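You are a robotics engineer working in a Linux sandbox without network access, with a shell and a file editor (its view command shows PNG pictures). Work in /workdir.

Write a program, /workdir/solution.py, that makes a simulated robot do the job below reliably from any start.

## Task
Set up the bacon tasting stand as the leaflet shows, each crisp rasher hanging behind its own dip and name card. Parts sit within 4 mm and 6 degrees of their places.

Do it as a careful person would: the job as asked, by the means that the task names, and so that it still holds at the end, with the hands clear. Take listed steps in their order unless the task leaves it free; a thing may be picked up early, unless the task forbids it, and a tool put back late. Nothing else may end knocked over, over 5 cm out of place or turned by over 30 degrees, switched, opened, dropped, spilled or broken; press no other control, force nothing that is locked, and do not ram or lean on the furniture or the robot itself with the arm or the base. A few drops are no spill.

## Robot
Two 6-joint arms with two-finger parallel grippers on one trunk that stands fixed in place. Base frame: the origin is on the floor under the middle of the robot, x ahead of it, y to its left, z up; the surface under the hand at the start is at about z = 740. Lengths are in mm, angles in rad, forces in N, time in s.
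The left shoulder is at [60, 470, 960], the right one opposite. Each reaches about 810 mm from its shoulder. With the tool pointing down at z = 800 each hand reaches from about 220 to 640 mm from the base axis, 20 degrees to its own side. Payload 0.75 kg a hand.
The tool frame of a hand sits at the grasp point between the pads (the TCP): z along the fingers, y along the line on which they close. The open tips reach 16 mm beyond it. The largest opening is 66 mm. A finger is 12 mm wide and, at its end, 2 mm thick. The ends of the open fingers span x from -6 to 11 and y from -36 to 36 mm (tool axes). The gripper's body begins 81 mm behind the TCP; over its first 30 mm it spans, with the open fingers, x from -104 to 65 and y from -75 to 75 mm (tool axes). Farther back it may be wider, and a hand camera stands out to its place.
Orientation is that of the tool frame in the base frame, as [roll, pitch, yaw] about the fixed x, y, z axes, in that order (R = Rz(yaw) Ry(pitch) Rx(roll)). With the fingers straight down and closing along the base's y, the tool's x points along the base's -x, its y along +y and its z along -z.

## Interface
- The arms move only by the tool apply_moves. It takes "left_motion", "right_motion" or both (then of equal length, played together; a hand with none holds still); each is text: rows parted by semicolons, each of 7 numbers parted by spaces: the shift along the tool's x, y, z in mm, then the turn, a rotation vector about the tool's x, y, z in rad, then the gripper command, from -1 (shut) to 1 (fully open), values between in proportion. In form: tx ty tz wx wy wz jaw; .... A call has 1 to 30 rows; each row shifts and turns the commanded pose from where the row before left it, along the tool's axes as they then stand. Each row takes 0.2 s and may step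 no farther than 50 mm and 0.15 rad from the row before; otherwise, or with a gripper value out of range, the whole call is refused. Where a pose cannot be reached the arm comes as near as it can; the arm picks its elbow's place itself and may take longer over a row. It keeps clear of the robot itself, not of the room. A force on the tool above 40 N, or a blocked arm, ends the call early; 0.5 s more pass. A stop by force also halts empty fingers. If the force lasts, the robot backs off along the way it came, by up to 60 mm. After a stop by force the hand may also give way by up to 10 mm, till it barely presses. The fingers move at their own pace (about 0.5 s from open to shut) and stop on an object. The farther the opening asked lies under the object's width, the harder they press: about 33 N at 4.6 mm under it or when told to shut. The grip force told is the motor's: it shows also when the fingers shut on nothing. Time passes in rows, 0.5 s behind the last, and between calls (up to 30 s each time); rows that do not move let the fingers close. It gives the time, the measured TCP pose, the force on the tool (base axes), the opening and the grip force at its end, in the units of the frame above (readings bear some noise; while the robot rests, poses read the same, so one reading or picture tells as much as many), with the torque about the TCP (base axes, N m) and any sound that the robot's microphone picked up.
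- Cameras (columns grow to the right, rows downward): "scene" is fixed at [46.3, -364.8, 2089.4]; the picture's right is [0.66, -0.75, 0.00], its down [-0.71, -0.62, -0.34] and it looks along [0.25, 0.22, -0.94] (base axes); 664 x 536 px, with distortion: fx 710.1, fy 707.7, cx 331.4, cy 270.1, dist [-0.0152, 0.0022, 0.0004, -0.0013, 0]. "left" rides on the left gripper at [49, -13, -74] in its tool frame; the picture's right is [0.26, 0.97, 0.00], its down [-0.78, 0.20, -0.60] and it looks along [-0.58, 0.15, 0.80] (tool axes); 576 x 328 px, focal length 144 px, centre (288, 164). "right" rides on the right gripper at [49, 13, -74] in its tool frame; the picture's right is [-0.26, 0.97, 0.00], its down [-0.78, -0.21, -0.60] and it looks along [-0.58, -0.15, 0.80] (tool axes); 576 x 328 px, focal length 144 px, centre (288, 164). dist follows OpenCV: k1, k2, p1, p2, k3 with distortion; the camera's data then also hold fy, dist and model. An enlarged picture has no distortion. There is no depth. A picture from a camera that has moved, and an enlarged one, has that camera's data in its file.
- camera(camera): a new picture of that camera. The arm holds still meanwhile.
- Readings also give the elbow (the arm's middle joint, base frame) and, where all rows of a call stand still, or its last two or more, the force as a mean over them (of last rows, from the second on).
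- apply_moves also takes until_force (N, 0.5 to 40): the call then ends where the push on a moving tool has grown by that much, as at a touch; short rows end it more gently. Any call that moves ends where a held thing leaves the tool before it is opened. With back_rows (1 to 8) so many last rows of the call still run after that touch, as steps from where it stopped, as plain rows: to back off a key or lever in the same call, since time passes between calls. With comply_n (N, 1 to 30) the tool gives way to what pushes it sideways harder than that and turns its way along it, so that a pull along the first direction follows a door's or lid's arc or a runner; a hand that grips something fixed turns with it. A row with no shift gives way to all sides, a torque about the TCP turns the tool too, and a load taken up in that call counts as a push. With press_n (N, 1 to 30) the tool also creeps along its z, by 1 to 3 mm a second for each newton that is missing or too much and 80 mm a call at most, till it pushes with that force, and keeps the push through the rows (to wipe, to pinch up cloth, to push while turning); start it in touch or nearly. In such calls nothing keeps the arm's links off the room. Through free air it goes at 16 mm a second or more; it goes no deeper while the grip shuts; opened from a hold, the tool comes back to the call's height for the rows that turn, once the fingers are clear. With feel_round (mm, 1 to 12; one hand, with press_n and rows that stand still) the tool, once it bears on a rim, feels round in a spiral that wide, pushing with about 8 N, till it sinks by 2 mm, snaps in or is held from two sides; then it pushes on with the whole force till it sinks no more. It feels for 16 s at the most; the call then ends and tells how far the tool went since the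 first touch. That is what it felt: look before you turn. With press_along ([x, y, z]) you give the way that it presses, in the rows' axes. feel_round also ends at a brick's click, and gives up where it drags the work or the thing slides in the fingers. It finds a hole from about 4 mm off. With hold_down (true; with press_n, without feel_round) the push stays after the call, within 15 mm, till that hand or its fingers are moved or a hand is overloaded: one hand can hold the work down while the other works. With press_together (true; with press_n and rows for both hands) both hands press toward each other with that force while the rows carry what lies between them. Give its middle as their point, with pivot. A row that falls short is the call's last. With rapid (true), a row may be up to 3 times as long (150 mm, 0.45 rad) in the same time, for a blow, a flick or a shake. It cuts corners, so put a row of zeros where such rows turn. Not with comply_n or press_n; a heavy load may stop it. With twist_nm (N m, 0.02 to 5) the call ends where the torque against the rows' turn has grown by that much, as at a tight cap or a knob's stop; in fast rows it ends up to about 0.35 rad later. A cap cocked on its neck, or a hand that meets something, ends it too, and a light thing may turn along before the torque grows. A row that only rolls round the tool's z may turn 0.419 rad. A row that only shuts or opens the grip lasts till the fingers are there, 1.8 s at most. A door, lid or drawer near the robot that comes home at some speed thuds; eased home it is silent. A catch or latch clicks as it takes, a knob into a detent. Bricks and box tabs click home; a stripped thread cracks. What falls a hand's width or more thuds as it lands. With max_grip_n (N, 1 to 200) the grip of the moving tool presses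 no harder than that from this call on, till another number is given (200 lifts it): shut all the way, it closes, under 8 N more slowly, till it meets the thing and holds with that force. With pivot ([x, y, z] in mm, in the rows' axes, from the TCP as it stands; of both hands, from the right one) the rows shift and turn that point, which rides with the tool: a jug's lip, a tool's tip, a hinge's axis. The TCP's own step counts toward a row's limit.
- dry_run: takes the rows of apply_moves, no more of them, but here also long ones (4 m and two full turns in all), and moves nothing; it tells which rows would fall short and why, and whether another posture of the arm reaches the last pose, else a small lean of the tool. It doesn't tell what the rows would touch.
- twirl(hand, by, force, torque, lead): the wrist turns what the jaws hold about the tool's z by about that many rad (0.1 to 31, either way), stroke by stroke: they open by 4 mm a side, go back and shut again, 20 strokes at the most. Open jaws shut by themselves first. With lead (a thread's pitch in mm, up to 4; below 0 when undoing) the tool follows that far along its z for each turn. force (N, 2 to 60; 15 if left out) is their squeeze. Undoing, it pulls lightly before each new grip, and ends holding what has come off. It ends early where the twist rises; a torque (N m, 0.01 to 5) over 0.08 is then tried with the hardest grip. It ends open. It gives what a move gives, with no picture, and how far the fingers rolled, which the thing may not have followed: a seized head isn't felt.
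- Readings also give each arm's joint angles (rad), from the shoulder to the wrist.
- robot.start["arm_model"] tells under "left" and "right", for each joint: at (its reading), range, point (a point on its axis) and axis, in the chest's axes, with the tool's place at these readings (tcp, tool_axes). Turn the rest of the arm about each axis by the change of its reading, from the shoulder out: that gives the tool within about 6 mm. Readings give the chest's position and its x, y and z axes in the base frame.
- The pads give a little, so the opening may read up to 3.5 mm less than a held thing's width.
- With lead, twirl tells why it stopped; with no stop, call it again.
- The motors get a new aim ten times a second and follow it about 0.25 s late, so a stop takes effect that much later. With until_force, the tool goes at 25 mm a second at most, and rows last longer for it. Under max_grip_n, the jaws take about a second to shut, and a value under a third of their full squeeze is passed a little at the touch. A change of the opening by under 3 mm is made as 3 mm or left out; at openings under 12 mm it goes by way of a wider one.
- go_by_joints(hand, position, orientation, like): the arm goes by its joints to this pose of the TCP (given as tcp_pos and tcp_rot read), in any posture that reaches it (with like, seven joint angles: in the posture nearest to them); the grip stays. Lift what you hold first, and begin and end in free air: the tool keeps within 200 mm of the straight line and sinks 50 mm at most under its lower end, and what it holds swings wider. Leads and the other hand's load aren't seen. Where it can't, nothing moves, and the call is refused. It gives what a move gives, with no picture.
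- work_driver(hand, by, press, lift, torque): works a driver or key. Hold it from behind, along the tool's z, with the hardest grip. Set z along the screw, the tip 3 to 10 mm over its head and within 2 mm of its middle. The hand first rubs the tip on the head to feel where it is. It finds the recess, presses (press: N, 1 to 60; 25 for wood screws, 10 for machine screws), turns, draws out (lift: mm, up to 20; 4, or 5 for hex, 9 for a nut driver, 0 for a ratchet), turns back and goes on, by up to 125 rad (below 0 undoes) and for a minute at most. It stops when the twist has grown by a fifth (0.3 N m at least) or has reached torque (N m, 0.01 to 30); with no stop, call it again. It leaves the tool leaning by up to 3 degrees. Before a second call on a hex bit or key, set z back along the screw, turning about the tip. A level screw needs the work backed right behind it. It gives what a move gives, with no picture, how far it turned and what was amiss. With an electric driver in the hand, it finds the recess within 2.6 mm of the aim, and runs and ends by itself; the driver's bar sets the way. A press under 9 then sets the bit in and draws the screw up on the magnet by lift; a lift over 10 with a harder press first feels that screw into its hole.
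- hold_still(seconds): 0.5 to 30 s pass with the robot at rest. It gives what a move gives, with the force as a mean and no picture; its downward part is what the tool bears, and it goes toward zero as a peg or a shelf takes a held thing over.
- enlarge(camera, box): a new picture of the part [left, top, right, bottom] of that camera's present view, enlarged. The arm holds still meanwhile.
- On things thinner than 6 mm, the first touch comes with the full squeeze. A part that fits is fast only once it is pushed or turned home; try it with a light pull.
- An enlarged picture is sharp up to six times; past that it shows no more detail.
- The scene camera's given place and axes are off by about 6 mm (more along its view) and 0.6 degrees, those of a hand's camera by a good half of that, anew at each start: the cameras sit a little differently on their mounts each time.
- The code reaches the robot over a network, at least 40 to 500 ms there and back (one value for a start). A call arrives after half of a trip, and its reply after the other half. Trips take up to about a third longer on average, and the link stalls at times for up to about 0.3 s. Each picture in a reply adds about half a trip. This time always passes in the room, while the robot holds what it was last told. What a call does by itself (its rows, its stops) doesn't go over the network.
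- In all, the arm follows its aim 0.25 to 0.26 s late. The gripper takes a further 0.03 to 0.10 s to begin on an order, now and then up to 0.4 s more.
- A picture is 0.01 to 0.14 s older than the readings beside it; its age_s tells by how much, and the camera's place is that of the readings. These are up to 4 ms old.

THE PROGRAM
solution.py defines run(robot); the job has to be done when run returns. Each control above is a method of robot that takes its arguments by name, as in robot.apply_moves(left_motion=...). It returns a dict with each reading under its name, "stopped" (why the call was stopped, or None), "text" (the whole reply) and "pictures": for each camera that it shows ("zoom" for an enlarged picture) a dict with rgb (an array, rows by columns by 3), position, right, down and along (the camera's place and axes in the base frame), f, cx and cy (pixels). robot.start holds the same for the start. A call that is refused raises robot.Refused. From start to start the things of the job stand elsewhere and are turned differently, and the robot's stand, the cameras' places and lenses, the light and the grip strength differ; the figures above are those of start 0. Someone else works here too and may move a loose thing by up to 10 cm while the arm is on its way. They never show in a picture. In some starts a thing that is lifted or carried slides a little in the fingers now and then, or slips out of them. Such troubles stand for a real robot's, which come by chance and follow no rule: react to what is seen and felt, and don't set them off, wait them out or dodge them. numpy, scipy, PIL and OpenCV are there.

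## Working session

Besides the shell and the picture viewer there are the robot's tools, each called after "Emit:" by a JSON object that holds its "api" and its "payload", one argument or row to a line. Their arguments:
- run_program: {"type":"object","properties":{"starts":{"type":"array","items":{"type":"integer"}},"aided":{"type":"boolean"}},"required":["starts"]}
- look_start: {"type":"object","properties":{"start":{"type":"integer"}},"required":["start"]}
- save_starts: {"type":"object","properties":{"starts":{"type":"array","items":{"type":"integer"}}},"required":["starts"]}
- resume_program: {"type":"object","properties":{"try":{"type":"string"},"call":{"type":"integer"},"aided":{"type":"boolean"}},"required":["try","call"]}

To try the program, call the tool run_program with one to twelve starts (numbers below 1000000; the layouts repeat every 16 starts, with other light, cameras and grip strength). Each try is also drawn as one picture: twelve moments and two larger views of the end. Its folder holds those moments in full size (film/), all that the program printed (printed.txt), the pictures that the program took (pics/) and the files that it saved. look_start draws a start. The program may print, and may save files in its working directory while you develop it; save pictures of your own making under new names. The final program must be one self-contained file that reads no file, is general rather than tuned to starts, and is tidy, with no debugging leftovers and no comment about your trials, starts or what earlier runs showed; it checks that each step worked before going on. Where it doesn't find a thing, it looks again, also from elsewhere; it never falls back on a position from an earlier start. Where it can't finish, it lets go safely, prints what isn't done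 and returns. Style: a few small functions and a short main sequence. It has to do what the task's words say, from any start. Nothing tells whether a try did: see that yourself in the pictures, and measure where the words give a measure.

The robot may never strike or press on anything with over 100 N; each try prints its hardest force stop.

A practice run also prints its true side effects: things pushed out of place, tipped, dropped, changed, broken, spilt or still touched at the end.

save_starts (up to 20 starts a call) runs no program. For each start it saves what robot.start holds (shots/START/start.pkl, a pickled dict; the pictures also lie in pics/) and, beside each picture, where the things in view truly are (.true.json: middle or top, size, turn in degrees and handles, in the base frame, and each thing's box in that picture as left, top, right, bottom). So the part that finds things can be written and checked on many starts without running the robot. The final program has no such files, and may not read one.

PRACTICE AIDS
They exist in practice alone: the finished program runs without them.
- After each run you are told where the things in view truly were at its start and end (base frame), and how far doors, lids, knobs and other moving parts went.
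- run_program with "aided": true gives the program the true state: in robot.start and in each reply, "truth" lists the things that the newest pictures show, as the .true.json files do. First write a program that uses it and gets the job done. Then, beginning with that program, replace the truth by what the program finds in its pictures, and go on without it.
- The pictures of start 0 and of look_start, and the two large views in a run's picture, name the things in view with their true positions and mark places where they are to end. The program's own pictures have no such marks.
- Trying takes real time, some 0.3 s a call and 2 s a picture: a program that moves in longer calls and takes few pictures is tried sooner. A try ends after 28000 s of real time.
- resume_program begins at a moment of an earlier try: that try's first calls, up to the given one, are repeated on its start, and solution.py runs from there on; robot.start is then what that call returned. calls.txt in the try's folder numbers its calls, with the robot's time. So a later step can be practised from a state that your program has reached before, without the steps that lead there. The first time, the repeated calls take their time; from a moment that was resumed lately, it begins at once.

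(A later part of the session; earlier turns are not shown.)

```bash
cd /workdir; ls; wc -l src/*; cat build.sh; cat src/a_base.py src/b_things.py
```

```text
__pycache__
build.sh
dev
pics
runs
shots
solution.py
src
start0
tmp
  109 src/a_base.py
  263 src/b_things.py
  157 src/c_vision.py
  181 src/d_arm.py
  132 src/e_world.py
  125 src/f_travel.py
  115 src/g_plan.py
  154 src/h_work.py
 1236 total
#!/bin/bash
cd /workdir; cat src/[a-z]_*.py > solution.py
[ "$1" = dev ] && cat dev/trailer.py >> solution.py
[ -n "$2" ] && cat "$2" >> solution.py
python -m py_compile solution.py && wc -l solution.py
"""Sets up the bacon tasting stand in the leaflet's order: cups, cards, posts, rail, rashers.

Lengths are in mm and poses are 4 x 4 matrices. Every thing is found by fitting a model of its
edges to the pictures; the arms are calibrated against the stand before the work begins.
"""
import itertools
from dataclasses import dataclass, replace

import cv2
import numpy as np
from scipy.optimize import least_squares, linear_sum_assignment
from scipy.spatial import ConvexHull
from scipy.spatial.transform import Rotation

TABLE = 740.0
DEG = np.pi / 180
inv, norm = np.linalg.inv, np.linalg.norm


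class Trouble(Exception):
    """A step did not work out."""


# ---------------------------------------------------------------- poses and kinematics

def pose(rotation=np.eye(3), position=(0, 0, 0)):
    T = np.eye(4)
    T[:3, :3], T[:3, 3] = rotation, position
    return T


def rz(a):
    c, s = np.cos(a), np.sin(a)
    return np.array([[c, -s, 0], [s, c, 0], [0, 0, 1]])


def ry(a):
    c, s = np.cos(a), np.sin(a)
    return np.array([[c, 0, s], [0, 1, 0], [-s, 0, c]])


def turn(vector):
    return cv2.Rodrigues(np.array(vector, float))[0]


def rotvec(R):
    return Rotation.from_matrix(R).as_rotvec()


def at(x=0, y=0, z=0, yaw=0):
    return pose(rz(yaw), (x, y, z))


def twist(v):
    return pose(turn(v[:3]), v[3:6])


def untwist(T):
    return np.r_[rotvec(T[:3, :3]), T[:3, 3]]


def carry(T, points):
    return np.asarray(points, float) @ T[:3, :3].T + T[:3, 3]


def wrap(angle):
    return (angle + np.pi) % (2 * np.pi) - np.pi


def yaw_of(T):
    return np.arctan2(T[1, 0], T[0, 0])


def lean_of(T):
    return np.arccos(np.clip(T[2, 2], -1, 1))


def levelled(T, z=TABLE):
    return at(*T[:2, 3], z, yaw_of(T))


def grid(*axes):
    return np.array(list(itertools.product(*axes)), float)


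def spread(half, step):
    return np.arange(-(half // step), half // step + 1) * step


UPPER_ARM, FOREARM, HAND = np.array([59.55, 0, 300]), 300.0, 199.7


def forward(q):
    """The tool's pose from the shoulder at these joint angles."""
    upper = rz(q[0]) @ ry(q[1])
    fore = upper @ ry(q[2])
    tool = fore @ rz(q[3]) @ ry(q[4]) @ rz(q[5])
    return pose(tool, upper @ UPPER_ARM + FOREARM * fore[:, 2] + HAND * tool[:, 2])


def inverse(T):
    """The elbow-up joint angles of a tool pose; the elbow is straight where it is out of reach."""
    wrist, a, crank = T[:3, 3] - HAND * T[:3, 2], norm(UPPER_ARM), np.arctan2(*UPPER_ARM[::2])
    bend = np.arccos(np.clip((wrist @ wrist - a * a - FOREARM ** 2) / (2 * a * FOREARM), -1, 1))
    swing = np.arctan2(wrist[1], wrist[0])
    lift = np.arctan2(norm(wrist[:2]), wrist[2]) - np.arctan2(FOREARM * np.sin(bend), a + FOREARM * np.cos(bend))
    M = (rz(swing) @ ry(lift + bend)).T @ T[:3, :3]
    return np.array([swing, lift - crank, bend + crank, np.arctan2(M[1, 2], M[0, 2]),
                     np.arccos(np.clip(M[2, 2], -1, 1)), np.arctan2(M[2, 1], -M[2, 0])])


# ---------------------------------------------------------------- shapes
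# An edge is a row of: point, tangent, direction to the inside, colour step towards the inside.

def tone(*rgb):
    return np.array(rgb) / norm(rgb)


DARK, LIGHT, ANY = tone(-1, -1, -1), tone(1, 1, 1), np.zeros(3)
BRASS, WOOD, VIVID = tone(.55, .25, -.8), tone(.5, -.1, -.85), tone(.1, -.3, -1)


def stroke(a, b, inward, colour, spacing=4):
    a, b = np.array(a, float), np.array(b, float)
    n = max(3, int(norm(b - a) / spacing))
    rest = np.full((n, 9), [*(b - a) / norm(b - a), *inward, *colour])
    return np.hstack([a + (np.arange(n)[:, None] + .5) / n * (b - a), rest])


def ring(centre, radius, colour, n=24):
    a = np.arange(n) * 2 * np.pi / n
    out = np.stack([np.cos(a), np.sin(a), 0 * a], 1)
    return np.hstack([centre + radius * out, out @ rz(-np.pi / 2), -out, np.full((n, 3), colour)])


def polygon(corners, colour, spacing=4):
    corners = np.array(corners, float)
    return np.vstack([stroke(a, b, corners.mean(0) - (a + b) / 2, colour, spacing)
                      for a, b in zip(corners, np.roll(corners, 1, 0))])


def rectangle(x, y, half_x, half_y, z, colour, spacing=4):
    edges = polygon([(x + i * half_x, y + j * half_y, z) for i, j in ((1, 1), (-1, 1), (-1, -1), (1, -1))], colour, spacing)
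    edges[:, 6:9] /= norm(edges[:, 6:9], axis=1, keepdims=True)
    return edges


def moved(edges, T):
    return np.hstack([carry(T, edges[:, :3]), edges[:, 3:6] @ T[:3, :3].T, edges[:, 6:9] @ T[:3, :3].T, edges[:, 9:]])


def far(edges, eye, slope=0.0):
    """Those edges whose inside is turned to the eye; a negative slope takes more of them."""
    sight = eye - edges[:, :3]
    return edges[np.sum(sight * edges[:, 6:9], 1) > slope * abs(sight[:, 2])]


def near(edges, eye, slope=0.0):
    sight = eye - edges[:, :3]
    return edges[np.sum(sight * edges[:, 6:9], 1) <= slope * abs(sight[:, 2])]


def flanks(eye, radius, low, high, colour, spacing=3):
    """The two outlines of an upright cylinder."""
    half, spacing = np.arccos(radius / max(norm(eye[:2]), radius)), spacing * norm(eye - [0, 0, high]) / (norm(eye[:2]) + 1)
    outs = [rz(np.arctan2(eye[1], eye[0]) + s * half)[:, 0] for s in (-1, 1)]
    return np.vstack([stroke(radius * o + [0, 0, low], radius * o + [0, 0, high], -o, colour, spacing) for o in outs])


def outline(eye, low, high, colour, spacing=4, along=(0, 1, 2), inner=False):
    """A box's outline; with inner, also the edges between two faces that are both in sight."""
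    ends, found = np.array([low, high], float), [np.zeros((0, 12))]
    seen = np.array([eye < ends[0], eye > ends[1]])
    for k, s, t in itertools.product(along, (0, 1), (0, 1)):
        i, j = (k + 1) % 3, (k + 2) % 3
        both = seen[s, i] and seen[t, j]
        if seen[s, i] != seen[t, j] or (inner and both):
            a, inward = ends.copy(), np.zeros(3)
            a[:, i], a[:, j], inward[i], inward[j] = ends[s, i], ends[t, j], 1 - 2 * s, 1 - 2 * t
            found.append(stroke(*a, inward, ANY if both else colour, spacing))
    return np.vstack(found)


class Solid:
    """A convex body."""

    def __init__(self, corners):
        self.corners = np.array(corners, float)
        self.planes = np.unique(ConvexHull(self.corners).equations.round(6), axis=0)


def box(low, high):
    return Solid(grid(*zip(low, high)))


def column(x, y, radius, low, high):
    return Solid(np.vstack([ring((x, y, z), radius * 1.02, ANY, 12)[:, :3] for z in (low, high)]))


class Bodies:
    """Solids in their places, each with its owner: a list of (owner, pose, solid)."""

    def __init__(self, placed):
        self.owners = [owner for owner, _, _ in placed]
        self.corners = [carry(T, solid.corners) for _, T, solid in placed]
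        self.planes = [solid.planes @ inv(T) for _, T, solid in placed]
        self.packed = [(np.vstack(rows), np.cumsum([0] + [len(r) for r in rows[:-1]])) if placed else None
                       for rows in (self.corners, self.planes)]

    def beyond(self, other):
        """For each of these solids and each of the other's, how far the latter lies outside a face of the former."""
        (planes, plane_starts), (corners, corner_starts) = self.packed[1], other.packed[0]
        heights = planes[:, :3] @ corners.T + planes[:, 3:]
        return np.maximum.reduceat(np.minimum.reduceat(heights, corner_starts, 1), plane_starts, 0)

    def gap(self, other):
        return np.maximum(self.beyond(other), other.beyond(self).T).min()


# ---------------------------------------------------------------- the things of the job

COLUMNS = {'maple': -120, 'pepper': -40, 'chilli': 40, 'herb': 120}
BOARD, WELL_Y, WELL_Z, SLOT_Y, SOCKET_X, SOCKET_Y, SOCKET_Z, SHOULDER = 22, -12, 8, -68, 168, 50, 10, 150
SOCKETS, HOLDER_SLOTS = (-SOCKET_X, SOCKET_X), (-72, -24, 24, 72)
STAND_FACE, STAND_FOOT = rectangle(0, 0, 190, 85, BOARD - .4, DARK, 7), rectangle(0, 0, 190, 85, 0, DARK, 14)
WELL_RIMS = np.vstack([ring((x, WELL_Y, BOARD - .4), 24, DARK, 32) for x in COLUMNS.values()])
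STAND_LIPS = np.vstack([rectangle(x, SLOT_Y, 31.05, 4.8, 31.25, LIGHT, 5) for x in COLUMNS.values()])
SOCKET_RIMS = np.vstack([ring((x, SOCKET_Y, 36), r, c) for x in SOCKETS for r, c in ((13, LIGHT), (9.6, DARK))])
HOLDER_LIPS = np.vstack([rectangle(0, y, 31.05, 4.8, 21.25, LIGHT, 8) for y in HOLDER_SLOTS])
EYE_RIMS, EYE_FEET, EYE_HOLES = (np.vstack([ring((x, 0, z), r, c) for x in SOCKETS])
                                 for z, r, c in ((14, 10.3, BRASS), (0, 10.3, BRASS), (14, 6.35, DARK)))
SHEET = pose(turn([61.2 * DEG, 0, 0]), (0, 0, 3))


def stand_edges(eye):
    rims = far(WELL_RIMS, eye, .15)
    floors = rims * ([1] * 9 + [-1] * 3) - 13.2 * np.eye(12)[2]
    rims = WELL_RIMS if norm(eye) < 400 else rims
    return [far(STAND_FACE, eye), near(STAND_FOOT, eye, -.15), rims, floors, far(STAND_LIPS, eye, -.05), SOCKET_RIMS]


def leaflet_edges(eye):
    return [moved(edges, SHEET) for edges in (rectangle(0, 151.5, 210, 151.5, 0, ANY, 20), rectangle(152, 64, 45, 20.5, 0, DARK, 8),
                                              polygon([(-196, 189, 0), (-117, 173, 0), (-105, 195, 0), (-182, 210, 0)], DARK, 8))]


def rack_edges(eye):
    return [rectangle(0, 0, 144.5, 39.5, 3, ANY, 8), outline(eye, (-130, -5, 106), (130, 5, 116), ANY, 12, along=[0]),
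            *[outline(eye, (x - 1.5, -11.5, 3), (x + 1.5, 11.5, 116), ANY, 12) for x in (-135, 135)]]


def holder_edges(eye):
    return [outline(eye, (-37.7, -89.7, 0), (37.7, 89.7, 12), WOOD, 6), far(HOLDER_LIPS, eye, -.05)]


def block_edges(eye):
    return [outline(eye, (-50, -25, 0), (50, 25, 29.6), WOOD)]


def cup_edges(eye):
    return [ring((0, 0, 35), 20.25, VIVID, 36), far(ring((0, 0, 35), 22.8, LIGHT, 36), eye, -.1),
            flanks(eye, 23, 5, 33, ANY, 2), near(ring((0, 0, 2), 22.8, ANY, 36), eye, -.2)]


def card_edges(eye):
    return [outline(eye, (-27.9, -.9, 0), (27.9, .9, 44), VIVID, 2, inner=True)]


def post_edges(eye):
    top = ring((0, 0, SHOULDER), 7, BRASS, 16)
    return [flanks(eye, 7, 3, SHOULDER, BRASS, 2.5), flanks(eye, 3.45, SHOULDER + 3, 163, BRASS, 2), far(top, eye, -.1),
            near(top, eye, -.1) * ([1] * 9 + [0] * 3), near(ring((0, 0, .5), 6.8, ANY, 32), eye, -.03)]


def rail_edges(eye):
    return [outline(eye, (-156, -5, 2), (156, 5, 12), WOOD, 4, along=[0]), EYE_HOLES,
            far(EYE_RIMS[abs(EYE_RIMS[:, 0]) > 160], eye, -.1), near(EYE_FEET[abs(EYE_FEET[:, 0]) > 160], eye, -.15)]


def rasher_edges(eye):
    end = np.sign(eye[0])
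    found = [stroke((-14.7 * end, -6, 1.8), (-14.7 * end, 6, 1.8), (end, 0, 0), VIVID, 1.2),
             stroke((14.7 * end, -5, 0), (14.7 * end, 5, 0), (-end, 0, 1), VIVID, 1.2)]
    for s in (-1, 1):
        if s * eye[1] > 8.3 - eye[2] / 15:
            found += [stroke((x, s * 8.3, -3), (x, s * 11, -45), (-x, 0, 0), VIVID, 5) for x in (-14.7, 14.7)]
        else:
            found += [stroke((-13, s * 7.8, 1), (13, s * 7.8, 1), (0, -s, -1), VIVID, 2.5),
                      stroke((14.7 * end, s * 8.3, -3), (14.7 * end, s * 10, -30), (-end, -s, 0), ANY, 5)]
    return found


def finger_edges(eye):
    """The tips of the open fingers."""
    return [stroke(np.multiply(a, [1, s, 1]), np.multiply(b, [1, s, 1]), inward, DARK, 1.5) for s in (-1, 1)
            for a, b, inward in (((6.9, 36.3, 15), (12.8, 49, -14), (-1, -s, 0)), ((-1.5, 33, 15.5), (5.5, 33, 15.5), (0, 0, -1)),
                                 ((-2.9, 33, 15), (-10.6, 34.9, -14), (1, 0, 0)))]


@dataclass(eq=False)
class Kind:
    """What things of one sort look like, and how they are handled."""
    name: str
    edges: callable
    solids: list
    sketch: tuple = None         # how coarsely, and by how many of its groups of edges, it is searched for
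    period: float = 180          # degrees after which it looks the same; 0 if it is round
    core: object = None          # points that show its flavour's colour
    palette: dict = None         # those colours, as tint() gives them
    width: float = 0             # between the pads
    opening: float = 66
    force: float = 200
    depth: float = 0             # how far it sinks into the snug part of its seat
    lift: float = 0              # how far it must rise to be well clear
    grasps: tuple = ()           # the fingertips' x and z on it, and the hand's tilt in degrees
    leans: tuple = ((0,), (0,))  # sideways leans in degrees that it bears when taken and when put
    slopes: tuple = (0,)         # of its way out of the seat, along its x

    def __post_init__(self):
        self.corners = np.vstack([np.zeros(3)] + [solid.corners for solid in self.solids])
        self.radius, self.top = norm(self.corners[:, :2], axis=1).max(), self.corners[:, 2].max()

    def sketched(self, riders=()):
        """A stand-in to search for, with the (part, pose) that it bears."""
        return replace(self, edges=lambda eye: self.edges(eye)[:self.sketch[1]] + [
            moved(part.kind.seen_from(eye, seat)[::2], seat) for part, seat in riders])

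    def seen_from(self, eye, T):
        return np.vstack(self.edges(carry(inv(T), eye)))


STAND = Kind('stand', stand_edges, [box((-190, -85, 0), (190, 85, BOARD))]
             + [box((x - 31, SLOT_Y - 4.6, BOARD), (x + 31, SLOT_Y + 4.6, 31)) for x in COLUMNS.values()]
             + [column(x, SOCKET_Y, 12.6, BOARD, 36) for x in SOCKETS], (6.5, 2), 360)
LEAFLET = Kind('leaflet', leaflet_edges, [Solid([(x, y, z) for x in (-215, 215) for y, z in ((-5, 0), (145, 275), (230, 0))])], (8, 3), 360)
RACK = Kind('rack', rack_edges, [box((-145, -40, 0), (145, 40, 3)), box((-135, -5, 106), (135, 5, 116))]
            + [box((x - 2, -12, 3), (x + 2, 12, 117)) for x in (-135, 135)], (4.5, 4))
HOLDER = Kind('card holder', holder_edges, [box((-38, -90, 0), (38, 90, 12))]
              + [box((-31, y - 4.6, 12), (31, y + 4.6, 21)) for y in HOLDER_SLOTS], (4, 1))
BLOCK = Kind('post block', block_edges, [box((-50, -25, 0), (50, 25, 30))], (3.5, 1))
CUP = Kind('cup', cup_edges, [column(0, 0, 23, 0, 36)], (1.4, 4), 0, grid(spread(12, 4), spread(12, 4), [33]),
           {'maple': (1.25, .96), 'pepper': (.31, .1), 'chilli': (.78, .05), 'herb': (.5, .77)},
           46, 66, 15, 14, 29, [(0, 21, t) for t in (0, 10, 20, 28, 35, 42, 50)] + [(0, 27, 36), (0, 27, 43)])
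CARD = Kind('card', card_edges, [box((-28, -1, 0), (28, 1, 44))], None, 180, grid(spread(24, 4), [0], [18, 22, 32, 36, 40]),
            {'maple': (.59, .42), 'pepper': (.12, .08), 'chilli': (.45, .08), 'herb': (.1, .3)},
            2, 24, 200, 9.3, 24, [(x, 31, t) for x, t in ((0, 0), (0, 15), (0, 28), (-8, 35), (-16, 40))], ((0, 4, -4, 8, -8), (0, 3, -3, 6, -6)))
POST = Kind('post', post_edges, [column(0, 0, 7, 0, SHOULDER), column(0, 0, 3.5, SHOULDER, 171)], None, 0, None, None,
            14, 46, 200, 26, 41, [(0, z, t) for z, t in ((120, 10), (120, 25), (105, 40), (88, 50), (75, 60))])
RAIL = Kind('rail', rail_edges, [box((-158, -5, 2), (158, 5, 12))] + [column(x, 0, 10, 0, 14) for x in SOCKETS], (3.5, 4), 180, None, None,
            10, 36, 200, 21, 36, [(x, 4.5 + t / 30, t) for x, t in ((0, 0), (0, 15), (0, 28), (-25, 35), (-50, 38))], ((0, 4, -4, 8, -8), (0,)))
RASHER = Kind('rasher', rasher_edges, [Solid([(x, s * y, z) for x in (-15, 15) for s in (-1, 1) for y, z in ((8.4, 2), (16, -85))])],
              None, 180, grid(spread(10, 2), [-4, 0, 4], [-2, 1]),
              {'maple': (1.09, .63), 'pepper': (.29, .07), 'chilli': (.86, .14), 'herb': (.56, .48)},
              17, 42, 8, 10, 98, [(x, -8, t) for x, t in ((0, 0), (0, 15), (0, 28), (-4, 39))], ((0, 5, -5), (0, 8, -8, 15, -15)), (0, -.4, -.8))


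class Thing:
    """One thing: its pose T, the thing that it stands in or hangs on, and its pose on the finished stand."""

    def __init__(self, kind, label='', goal=None):
        self.kind, self.label, self.goal = kind, label, goal
        self.T, self.support, self.lost = np.eye(4), None, True

    def __str__(self):
        return ('the %s %s' % (self.label, self.kind.name)).replace('  ', ' ')

    @property
    def known(self):
        return not self.lost and (self.support is None or self.support.known)

    def bodies(self, T=None):
        return [(self, self.T if T is None else T, solid) for solid in self.kind.solids]
```

```bash
cd /workdir; cat src/c_vision.py src/d_arm.py
```

```text
# ---------------------------------------------------------------- seeing

def sample(image, pixels, how=cv2.INTER_LINEAR, border=cv2.BORDER_REPLICATE):
    return cv2.remap(image, pixels.astype(np.float32), None, how, borderMode=border)


def strength(steps, colour):
    """How far colour steps go the expected way; their size where any way will do."""
    size = np.sqrt(np.einsum('...i,...i', steps, steps))
    return np.where(colour.any(-1), np.einsum('...i,...i', steps, colour), 0.7 * size)


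class View:
    """A picture, its camera's pose, and the hands and other bodies that may stand in the way."""

    def __init__(self, picture, T, hands=(), bodies=()):
        self.T, self.f, self.centre = T, picture['f'], np.array([picture['cx'], picture['cy']]) - 0.5
        self.rgb = cv2.GaussianBlur(picture['rgb'].astype(np.float32), (0, 0), 0.8)
        self.hands, self.bodies = [*hands], Bodies([*hands, *bodies])

    def pixels(self, points):
        local = (points - self.T[:3, 3]) @ self.T[:3, :3]
        return local[..., :2] / np.maximum(local[..., 2:], 1) * self.f + self.centre

    def pixel_size(self, points):
        return np.maximum((points - self.T[:3, 3]) @ self.T[:3, 2], 1) / self.f

    def shows(self, points, owner=None):
        pixels, eye = self.pixels(points), self.T[:3, 3]
        seen = ((pixels > 3) & (pixels < np.array(self.rgb.shape[1::-1]) - 4)).all(1)
        if self.bodies.owners and seen.any():
            (planes, starts), rays = self.bodies.packed[1], points[seen] - eye
            slope = rays @ planes[:, :3].T
            crossing = (0.7 - planes[:, :3] @ eye - planes[:, 3]) / np.where(slope == 0, 1e-9, slope)
            enters = np.maximum.reduceat(np.where(slope < 0, crossing, 0), starts, 1)
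            leaves = np.minimum.reduceat(np.where(slope >= 0, crossing, 9), starts, 1)
            hidden = (enters < leaves) & ((1 - enters) * norm(rays, axis=1, keepdims=True) > 4)
            seen[seen] = ~hidden[:, [other is not owner for other in self.bodies.owners]].any(1)
        return seen

    def edges(self, thing, T):
        """The thing's edges that this view should show if it stood at T."""
        edges = thing.kind.seen_from(self.T[:3, 3], T)
        return edges[self.shows(carry(T, edges[:, :3]), thing)]

    def normals(self, edges, T):
        """Where the edges lie in the picture, and the direction across them to the inside."""
        pixels, ahead, inside = (self.pixels(carry(T, edges[:, :3] + 0.05 * d)) for d in (0, edges[:, 3:6], edges[:, 6:9]))
        across = (ahead - pixels)[:, ::-1] * [-1, 1]
        across *= np.sign(np.sum(across * (inside - pixels), 1, keepdims=True))
        return pixels, across / (norm(across, axis=1, keepdims=True) + 1e-12)

    def match(self, edges, T, reach):
        """For each edge the best colour step within reach (px): its pixel, its normal, and if there is one."""
        pixels, across = self.normals(edges, T)
        offsets = spread(reach + 2, 0.5)
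        profile = sample(self.rgb, pixels[:, None] + across[:, None] * offsets[:, None], cv2.INTER_CUBIC)
        steps = strength((profile[:, 2:] - profile[:, :-2]) / (profile.mean(1, keepdims=True) + 15), edges[:, None, 9:])
        before, here, after, offsets = steps[:, :-2], steps[:, 1:-1], steps[:, 2:], offsets[2:-2]
        merit = ((here > before) & (here >= after)) * np.minimum(here, 0.3) * np.exp(-0.5 * (offsets / reach) ** 2)
        best = np.arange(len(edges)), merit.argmax(1)
        shift = offsets[best[1]] + 0.25 * (before - after)[best] / np.minimum((before + after - 2 * here)[best], -1e-9)
        found = merit[best] > 0.035
        return pixels + across * np.where(found, shift, 0)[:, None], across, found

    def tint(self, thing, T):
        """How red and how green the thing is, measured by the table's brightness and less any white gloss."""
        points = carry(T, thing.kind.core)
        seen = self.shows(points, thing)
        table = np.percentile(self.rgb[::8, ::8], 75, axis=(0, 1))
        light = (sample(self.rgb, self.pixels(points[seen] if seen.any() else points)[None])[0] / table) ** 2.2
        return np.sqrt(np.median(light - light.min(1, keepdims=True), 0))[:2]


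def search(view, kind, poses, shifts, blur):
    """Tries each pose with each shift; gives each pose at its best shift, best first."""
    results, slopes = [], {}
    for T in poses:
        edges = kind.seen_from(view.T[:3, 3], T)
        edges = edges[np.linspace(0, len(edges) - 1, 64).astype(int)]
        points = carry(T, edges[:, :3])
        sigma = 1.5 ** round(np.log(np.clip(blur / np.median(view.pixel_size(points)), 1, 25)) / np.log(1.5))
        if sigma not in slopes:
            shade = cv2.GaussianBlur(np.log(view.rgb + 15), (0, 0), sigma)
            slopes[sigma] = [cv2.Sobel(shade, -1, i, 1 - i, scale=sigma * 0.31) for i in (1, 0)]
        across, pixels = view.normals(edges, T)[1].astype(np.float32), view.pixels(points + shifts[:, None])
        steps = sum(sample(slopes[sigma][i], pixels, border=cv2.BORDER_CONSTANT) * across[:, i:i + 1] for i in (0, 1))
        merit = np.tanh(strength(steps, edges[:, 9:].astype(np.float32)) / 0.1).sum(1)
        results.append((merit.max(), at(*shifts[merit.argmax()]) @ T))
    return [T for _, T in sorted(results, key=lambda result: -result[0])]


def nearby(view, kind, T, reach):
    """The likeliest pose within reach of T, at the same height."""
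    blur = 1 + reach / 25
    yaws = spread(min(reach / kind.radius, .5), 2.5 * blur / kind.radius) if kind.period else [0]
    steps = spread(reach, 1.5 * blur)
    return search(view, kind, [T @ at(yaw=yaw) for yaw in yaws], grid(steps, steps, [0]), blur)[0]


def on_table(view, kind, others, count):
    """Likely poses anywhere on the table, clear of the other bodies."""
    blur, tile, picks, corners = kind.sketch[0], 220 if kind.period else 60, [], kind.solids[0].corners
    step, steps = 2.5 * blur / kind.radius, spread(tile / 2 + blur, 2 * blur)
    yaws = spread(.9, step) - np.pi / 2 if kind.name == LEAFLET.name else np.arange(0, max(kind.period * DEG, step), step)
    tiles = grid(np.arange(190 + tile / 2, 850, tile), np.arange(-720 + tile / 2, 500, tile))
    for T in search(view, kind, [at(x, y, TABLE, yaw) for x, y in tiles for yaw in yaws], grid(steps, steps, [0]), blur):
        fresh = all(abs(carry(T, corners) - carry(U, corners)).max() > 16 + 4 * blur for U in picks)
        if fresh and Bodies(Thing(kind).bodies(T)).gap(others) > -12:
            picks.append(T)
            if len(picks) == count:
                break
    return picks


@dataclass
class Fit:
    share: float                 # of the edges that agree
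    T: np.ndarray
    certainty: np.ndarray        # the information matrix of a twist of the pose


def fit(views, thing, T, doubt, reach, about=None):
    """Fits a pose to the edges found within reach (mm). It is good to doubt beforehand:
    turns in degrees, then shifts, on its own axes or those of about."""
    about = T if about is None else about
    rest, doubt, x = inv(about) @ T, np.multiply(doubt, [DEG] * 3 + [1] * 3), np.zeros(6)
    for span in reach * np.array([1, .7, .45, .3, .15, 0, 0]):
        seen = []
        for view in views:
            edges = view.edges(thing, T)
            if len(edges) > 3:
                size = np.median(view.pixel_size(carry(T, edges[:, :3])))
                grain = np.hypot(0.4, 0.15 / size)
                radius = np.clip(span / size, 1.5 + 2 * grain, 30)
                seen.append((view, carry(rest, edges[:, :3]), *view.match(edges, T, radius), grain, radius / 4))
        if not seen:
            return Fit(0.0, T, np.zeros((6, 6)))

        def errors(x):
            U = about @ twist(x)
            return np.concatenate([np.sum((view.pixels(carry(U, p)) - m) * n, 1) for view, p, m, n, *_ in seen])
        found, grain, scale, count = np.hstack([np.broadcast_arrays(*s[4:], s[4].sum()) for s in seen])
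        error = errors(x)
        jacobian = np.stack([errors(x + d) - error for d in np.eye(6) * 1e-5], 1) / 1e-5
        for _ in range(3):
            weighted = jacobian.T * found / (1 + (error / scale) ** 2) / (grain ** 2 * np.maximum(1, count / 25))
            x = x - np.linalg.solve(weighted @ jacobian + np.diag(doubt ** -2.0), weighted @ error + x / doubt ** 2)
            error = errors(x)
        T = about @ twist(x) @ rest
    return Fit(np.sum(found * (abs(error) < 2.5 * grain)) / (len(found) + 5), T, weighted @ jacobian)


def best_of(fits):
    return max(fits, key=lambda found: found.share)


# ---------------------------------------------------------------- the arms

DOWN, TIP = np.diag([-1.0, 1.0, -1.0]), np.array([2.0, 0, 16])
LOWER = np.array([-2.9, -1.6, 0.5, -2.2, 0.27, -2.85])
UPPER = np.array([2.9, 1.17, 2.85, 2.2, 2.1, 2.85])
TRAIL_NOISE = np.array([1.2, 1.5, 1.5, 3, 4, 4]) * 1e-3
FINGER = Solid([(TIP[0] + s * half, y, z) for half, ys, z in ((5.3, (0, 2.5), 16), (24, (4, 33), -50)) for s in (-1, 1) for y in ys])
KNUCKLE = box((-26, 4, -85), (30, 42, -46))
HAND_BODY = [box((-44, -78, -132), (32, 78, -79)), box((-107, -31, -138), (0, 31, -78)),
             box((0, -30, -112), (67, 30, -64)), box((-48, -48, -250), (48, 48, -130))]
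FOREARM_BODY = box((-45, -45, -FOREARM), (45, 45, 0))
GRIPPER = Thing(Kind('gripper', finger_edges, []))


def matrix_of(picture):
    axes = np.stack([picture['right'], picture['down'], picture['along']], 1)
    return pose(Rotation.from_matrix(axes).as_matrix(), picture['position'])


def line(A, B, step=20.0):
    """The poses on the straight way from A to B."""
    shift, spin = B[:3, 3] - A[:3, 3], rotvec(A[:3, :3].T @ B[:3, :3])
    n = int(max(norm(shift) / step, norm(spin) / 0.12)) + 1
    return [pose(A[:3, :3] @ turn(spin * t), A[:3, 3] + shift * t) for t in np.arange(1, n + 1) / n]


def fingers(T, gap):
    mirrors = [T @ np.diag([1, s, 1, 1]) @ at(0, gap / 2) for s in (-1, 1)]
    return [(GRIPPER, U, solid) for U in mirrors for solid in (FINGER, KNUCKLE)]


def enlarge(robot, camera, view, points):
    """A picture of that part of a camera's whole view which holds the points."""
    size = np.array(view.rgb.shape[1::-1])
    pixels = np.clip(view.pixels(points), 0, size)
    span = size * np.clip(np.max((np.ptp(pixels, axis=0) + 12) / size), 1 / 6, 1)
    corner = np.clip((pixels.min(0) + pixels.max(0) - span) / 2, 0, size - span)
    return robot.enlarge(camera=camera, box=[int(v) for v in (*corner, *corner + span)])['pictures']['zoom']


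class Arm:
    """One arm. It corrects for its joints' zero errors, and learns how far each joint trails its
    command: by a sag, plus a play whose sign is that of the joint's last motion."""

    def __init__(self, robot, side):
        self.robot, self.side, self.sign = robot, side, 1 if side == 'left' else -1
        self.shoulder = np.array([60.0, 470 * self.sign, 960])
        self.zeros, self.opening, self.load, self.held = np.zeros(6), 66.0, None, None
        self.lag = np.array([[0, -5, 0, 0, 0, 0], [5, 14, 8.5, 6, 3, 6]]).T * 1e-3
        self.lag_doubt = np.tile(np.diag([4e-3, 2e-3]) ** 2, (6, 1, 1))
        self.read(robot.start)
        self.command, self.lens = self.tool, robot.start['pictures'][side]
        self.mount = self.given_mount = inv(self.tool) @ matrix_of(self.lens)
        self.parked = self.unpolar([self.sign * np.pi / 2, 300, 120, 0, 0, 0])

    def read(self, reply):
        """Takes in a reply. The coarse joint readings are refined by the finer pose reading."""
        back = inv(pose(Rotation.from_euler('xyz', reply[self.side + '_tcp_rot']).as_matrix(), reply[self.side + '_tcp_pos']))
        coarse = np.delete(reply[self.side + '_joint angles'], 2) * np.where([1, 0, 0, 1, 0, 1], -self.sign, 1)

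        def misfit(q):
            error = back @ self.pose_at(q)
            return np.r_[(q - coarse) / 6e-4, rotvec(error[:3, :3]) / 1e-3, error[:3, 3] / 0.08]
        self.gap = reply[self.side + '_finger_gap']
        self.note(least_squares(misfit, coarse, max_nfev=3).x)

    def note(self, q):
        self.q = q
        if self.load:
            self.load.T = self.tool @ self.held

    def pose_at(self, q):
        return at(*self.shoulder) @ forward(q)

    def angles_at(self, T):
        return inverse(at(*-self.shoulder) @ T)

    @property
    def tool(self):
        return self.pose_at(self.q + self.zeros)

    def strain(self, T):
        """How far (rad) the joints lie beyond their comfortable range at this pose; below 0 within it."""
        q = self.angles_at(T) - self.zeros
        return max((LOWER - q).max(), (q - UPPER).max())

    def within_reach(self, T):
        """The pose, drawn towards the shoulder as far as need be."""
        wrist = T[:3, 3] - HAND * T[:3, 2] - self.shoulder
        excess = max(0, 1 - np.sqrt(max(585 ** 2 - wrist[2] ** 2, 0)) / norm(wrist[:2]))
        return at(*-excess * wrist[:2]) @ T

    def bodies(self, T, gap):
        q = self.angles_at(T)
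        forearm = pose(rz(q[0]) @ ry(q[1] + q[2]), T[:3, 3] - HAND * T[:3, 2])
        return fingers(T, gap) + [(GRIPPER, T, solid) for solid in HAND_BODY] + [(GRIPPER, forearm, FOREARM_BODY)]

    def rows_to(self, q, step=45):
        """The rows that take the command to these joint readings."""
        rows = []
        for T in line(self.command, self.pose_at(q), step):
            move, self.command = inv(self.command) @ T, T
            rows.append(' '.join('%.6f' % v for v in (*move[:3, 3], *rotvec(move[:3, :3]), self.opening / 33 - 1)))
        return rows

    def send(self, rows, **options):
        for i in range(0, len(rows), 30):
            reply = self.robot.apply_moves(**{self.side + '_motion': ';'.join(rows[i:i + 30])}, **options)
            self.read(reply)
            if reply['stopped']:
                self.command, self.lag_doubt[:, 0, 0] = self.pose_at(self.q), 1e-4
                raise Trouble('the %s arm was stopped: %s' % (self.side, reply['stopped']))

    def follow(self, poses, learn=True):
        """Moves through the poses and then slackens, so that friction holds the joints still."""
        rows, start, last, way = [], self.q, self.q, np.zeros(6)
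        for T in poses:
            q = self.angles_at(T) - self.zeros
            moving = abs(q - last) > 5e-4
            way, last = np.where(moving, np.sign(q - last), way), np.where(moving, q, last)
            aim = q + self.lag[:, 0] + way * self.lag[:, 1]
            rows += self.rows_to(aim)
        for slack in np.linspace(0, 1, 4):
            rows += self.rows_to(aim - slack * way * self.lag[:, 1])
        self.aim, self.way = aim, way
        self.send(rows)
        if learn:
            self.learn(aim - self.q, way, min(norm(q - start), 1))

    def learn(self, trailing, way, distance):
        self.lag_doubt += np.diag([5e-4 + 4e-3 * distance, 1e-4 + 5e-4 * distance]) ** 2
        for j in np.flatnonzero(way):
            h, P = np.array([1, way[j]]), self.lag_doubt[j]
            gain = P @ h / (h @ P @ h + TRAIL_NOISE[j] ** 2)
            self.lag[j] += gain * (trailing[j] - h @ self.lag[j])
            self.lag_doubt[j] = P - np.outer(gain, h @ P)

    def move(self, T, step=12.0, learn=True):
        self.follow(line(self.tool, T, step), learn)

    def miss(self, T, point=TIP):
        """How far a point that rides with the tool lies from where pose T would put it."""
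        return carry(self.tool, point) - carry(T, point)

    def settle(self, T, within, point=TIP):
        for _ in range(4):
            if norm(self.miss(T, point) * [1, 1, .6]) < within:
                return
            self.move(T, 4)

    def grip(self, opening, force=200):
        self.opening = opening
        self.send(self.rows_to(self.angles_at(self.command)) * 4, max_grip_n=force)

    def polar(self, T):
        """A pose as swing, radius and height about the shoulder, heading from the swing, and lean."""
        x, y, z = T[:3, 3] - self.shoulder
        swing, upright = np.arctan2(y, x), T[:3, :3] @ DOWN
        heading = np.arctan2(upright[1, 0] - upright[0, 1], upright[0, 0] + upright[1, 1])
        return np.r_[swing, np.hypot(x, y), z, wrap(heading - swing), rotvec(rz(-heading) @ upright)[:2]]

    def unpolar(self, p):
        return pose(rz(p[0] + p[3]) @ turn([*p[4:], 0]) @ DOWN, self.shoulder + rz(p[0]) @ [p[1], 0, p[2]])

    def arc(self, A, B):
        """The poses on the way round the shoulder from A to B, eased at both ends."""
        a, b = self.polar(A), self.polar(B)
        n = int(np.max(abs(b - a) * [max(a[1], b[1]) / 28, 1 / 28, 1 / 28, 10, 10, 10])) + 2
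        t = np.arange(1, n + 1) / n
        return [self.within_reach(self.unpolar(a + (b - a) * s)) for s in t - np.sin(2 * np.pi * t) / 16]

    def snap(self, points=None):
        """A picture from the hand's camera, enlarged about the points; it also renews the joint readings."""
        if points is None:
            picture = self.robot.camera(camera=self.side)['pictures'][self.side]
        else:
            picture = enlarge(self.robot, self.side, View(self.lens, self.tool @ self.mount), points)
        self.note(self.angles_at(matrix_of(picture) @ inv(self.given_mount)))
        return picture
```

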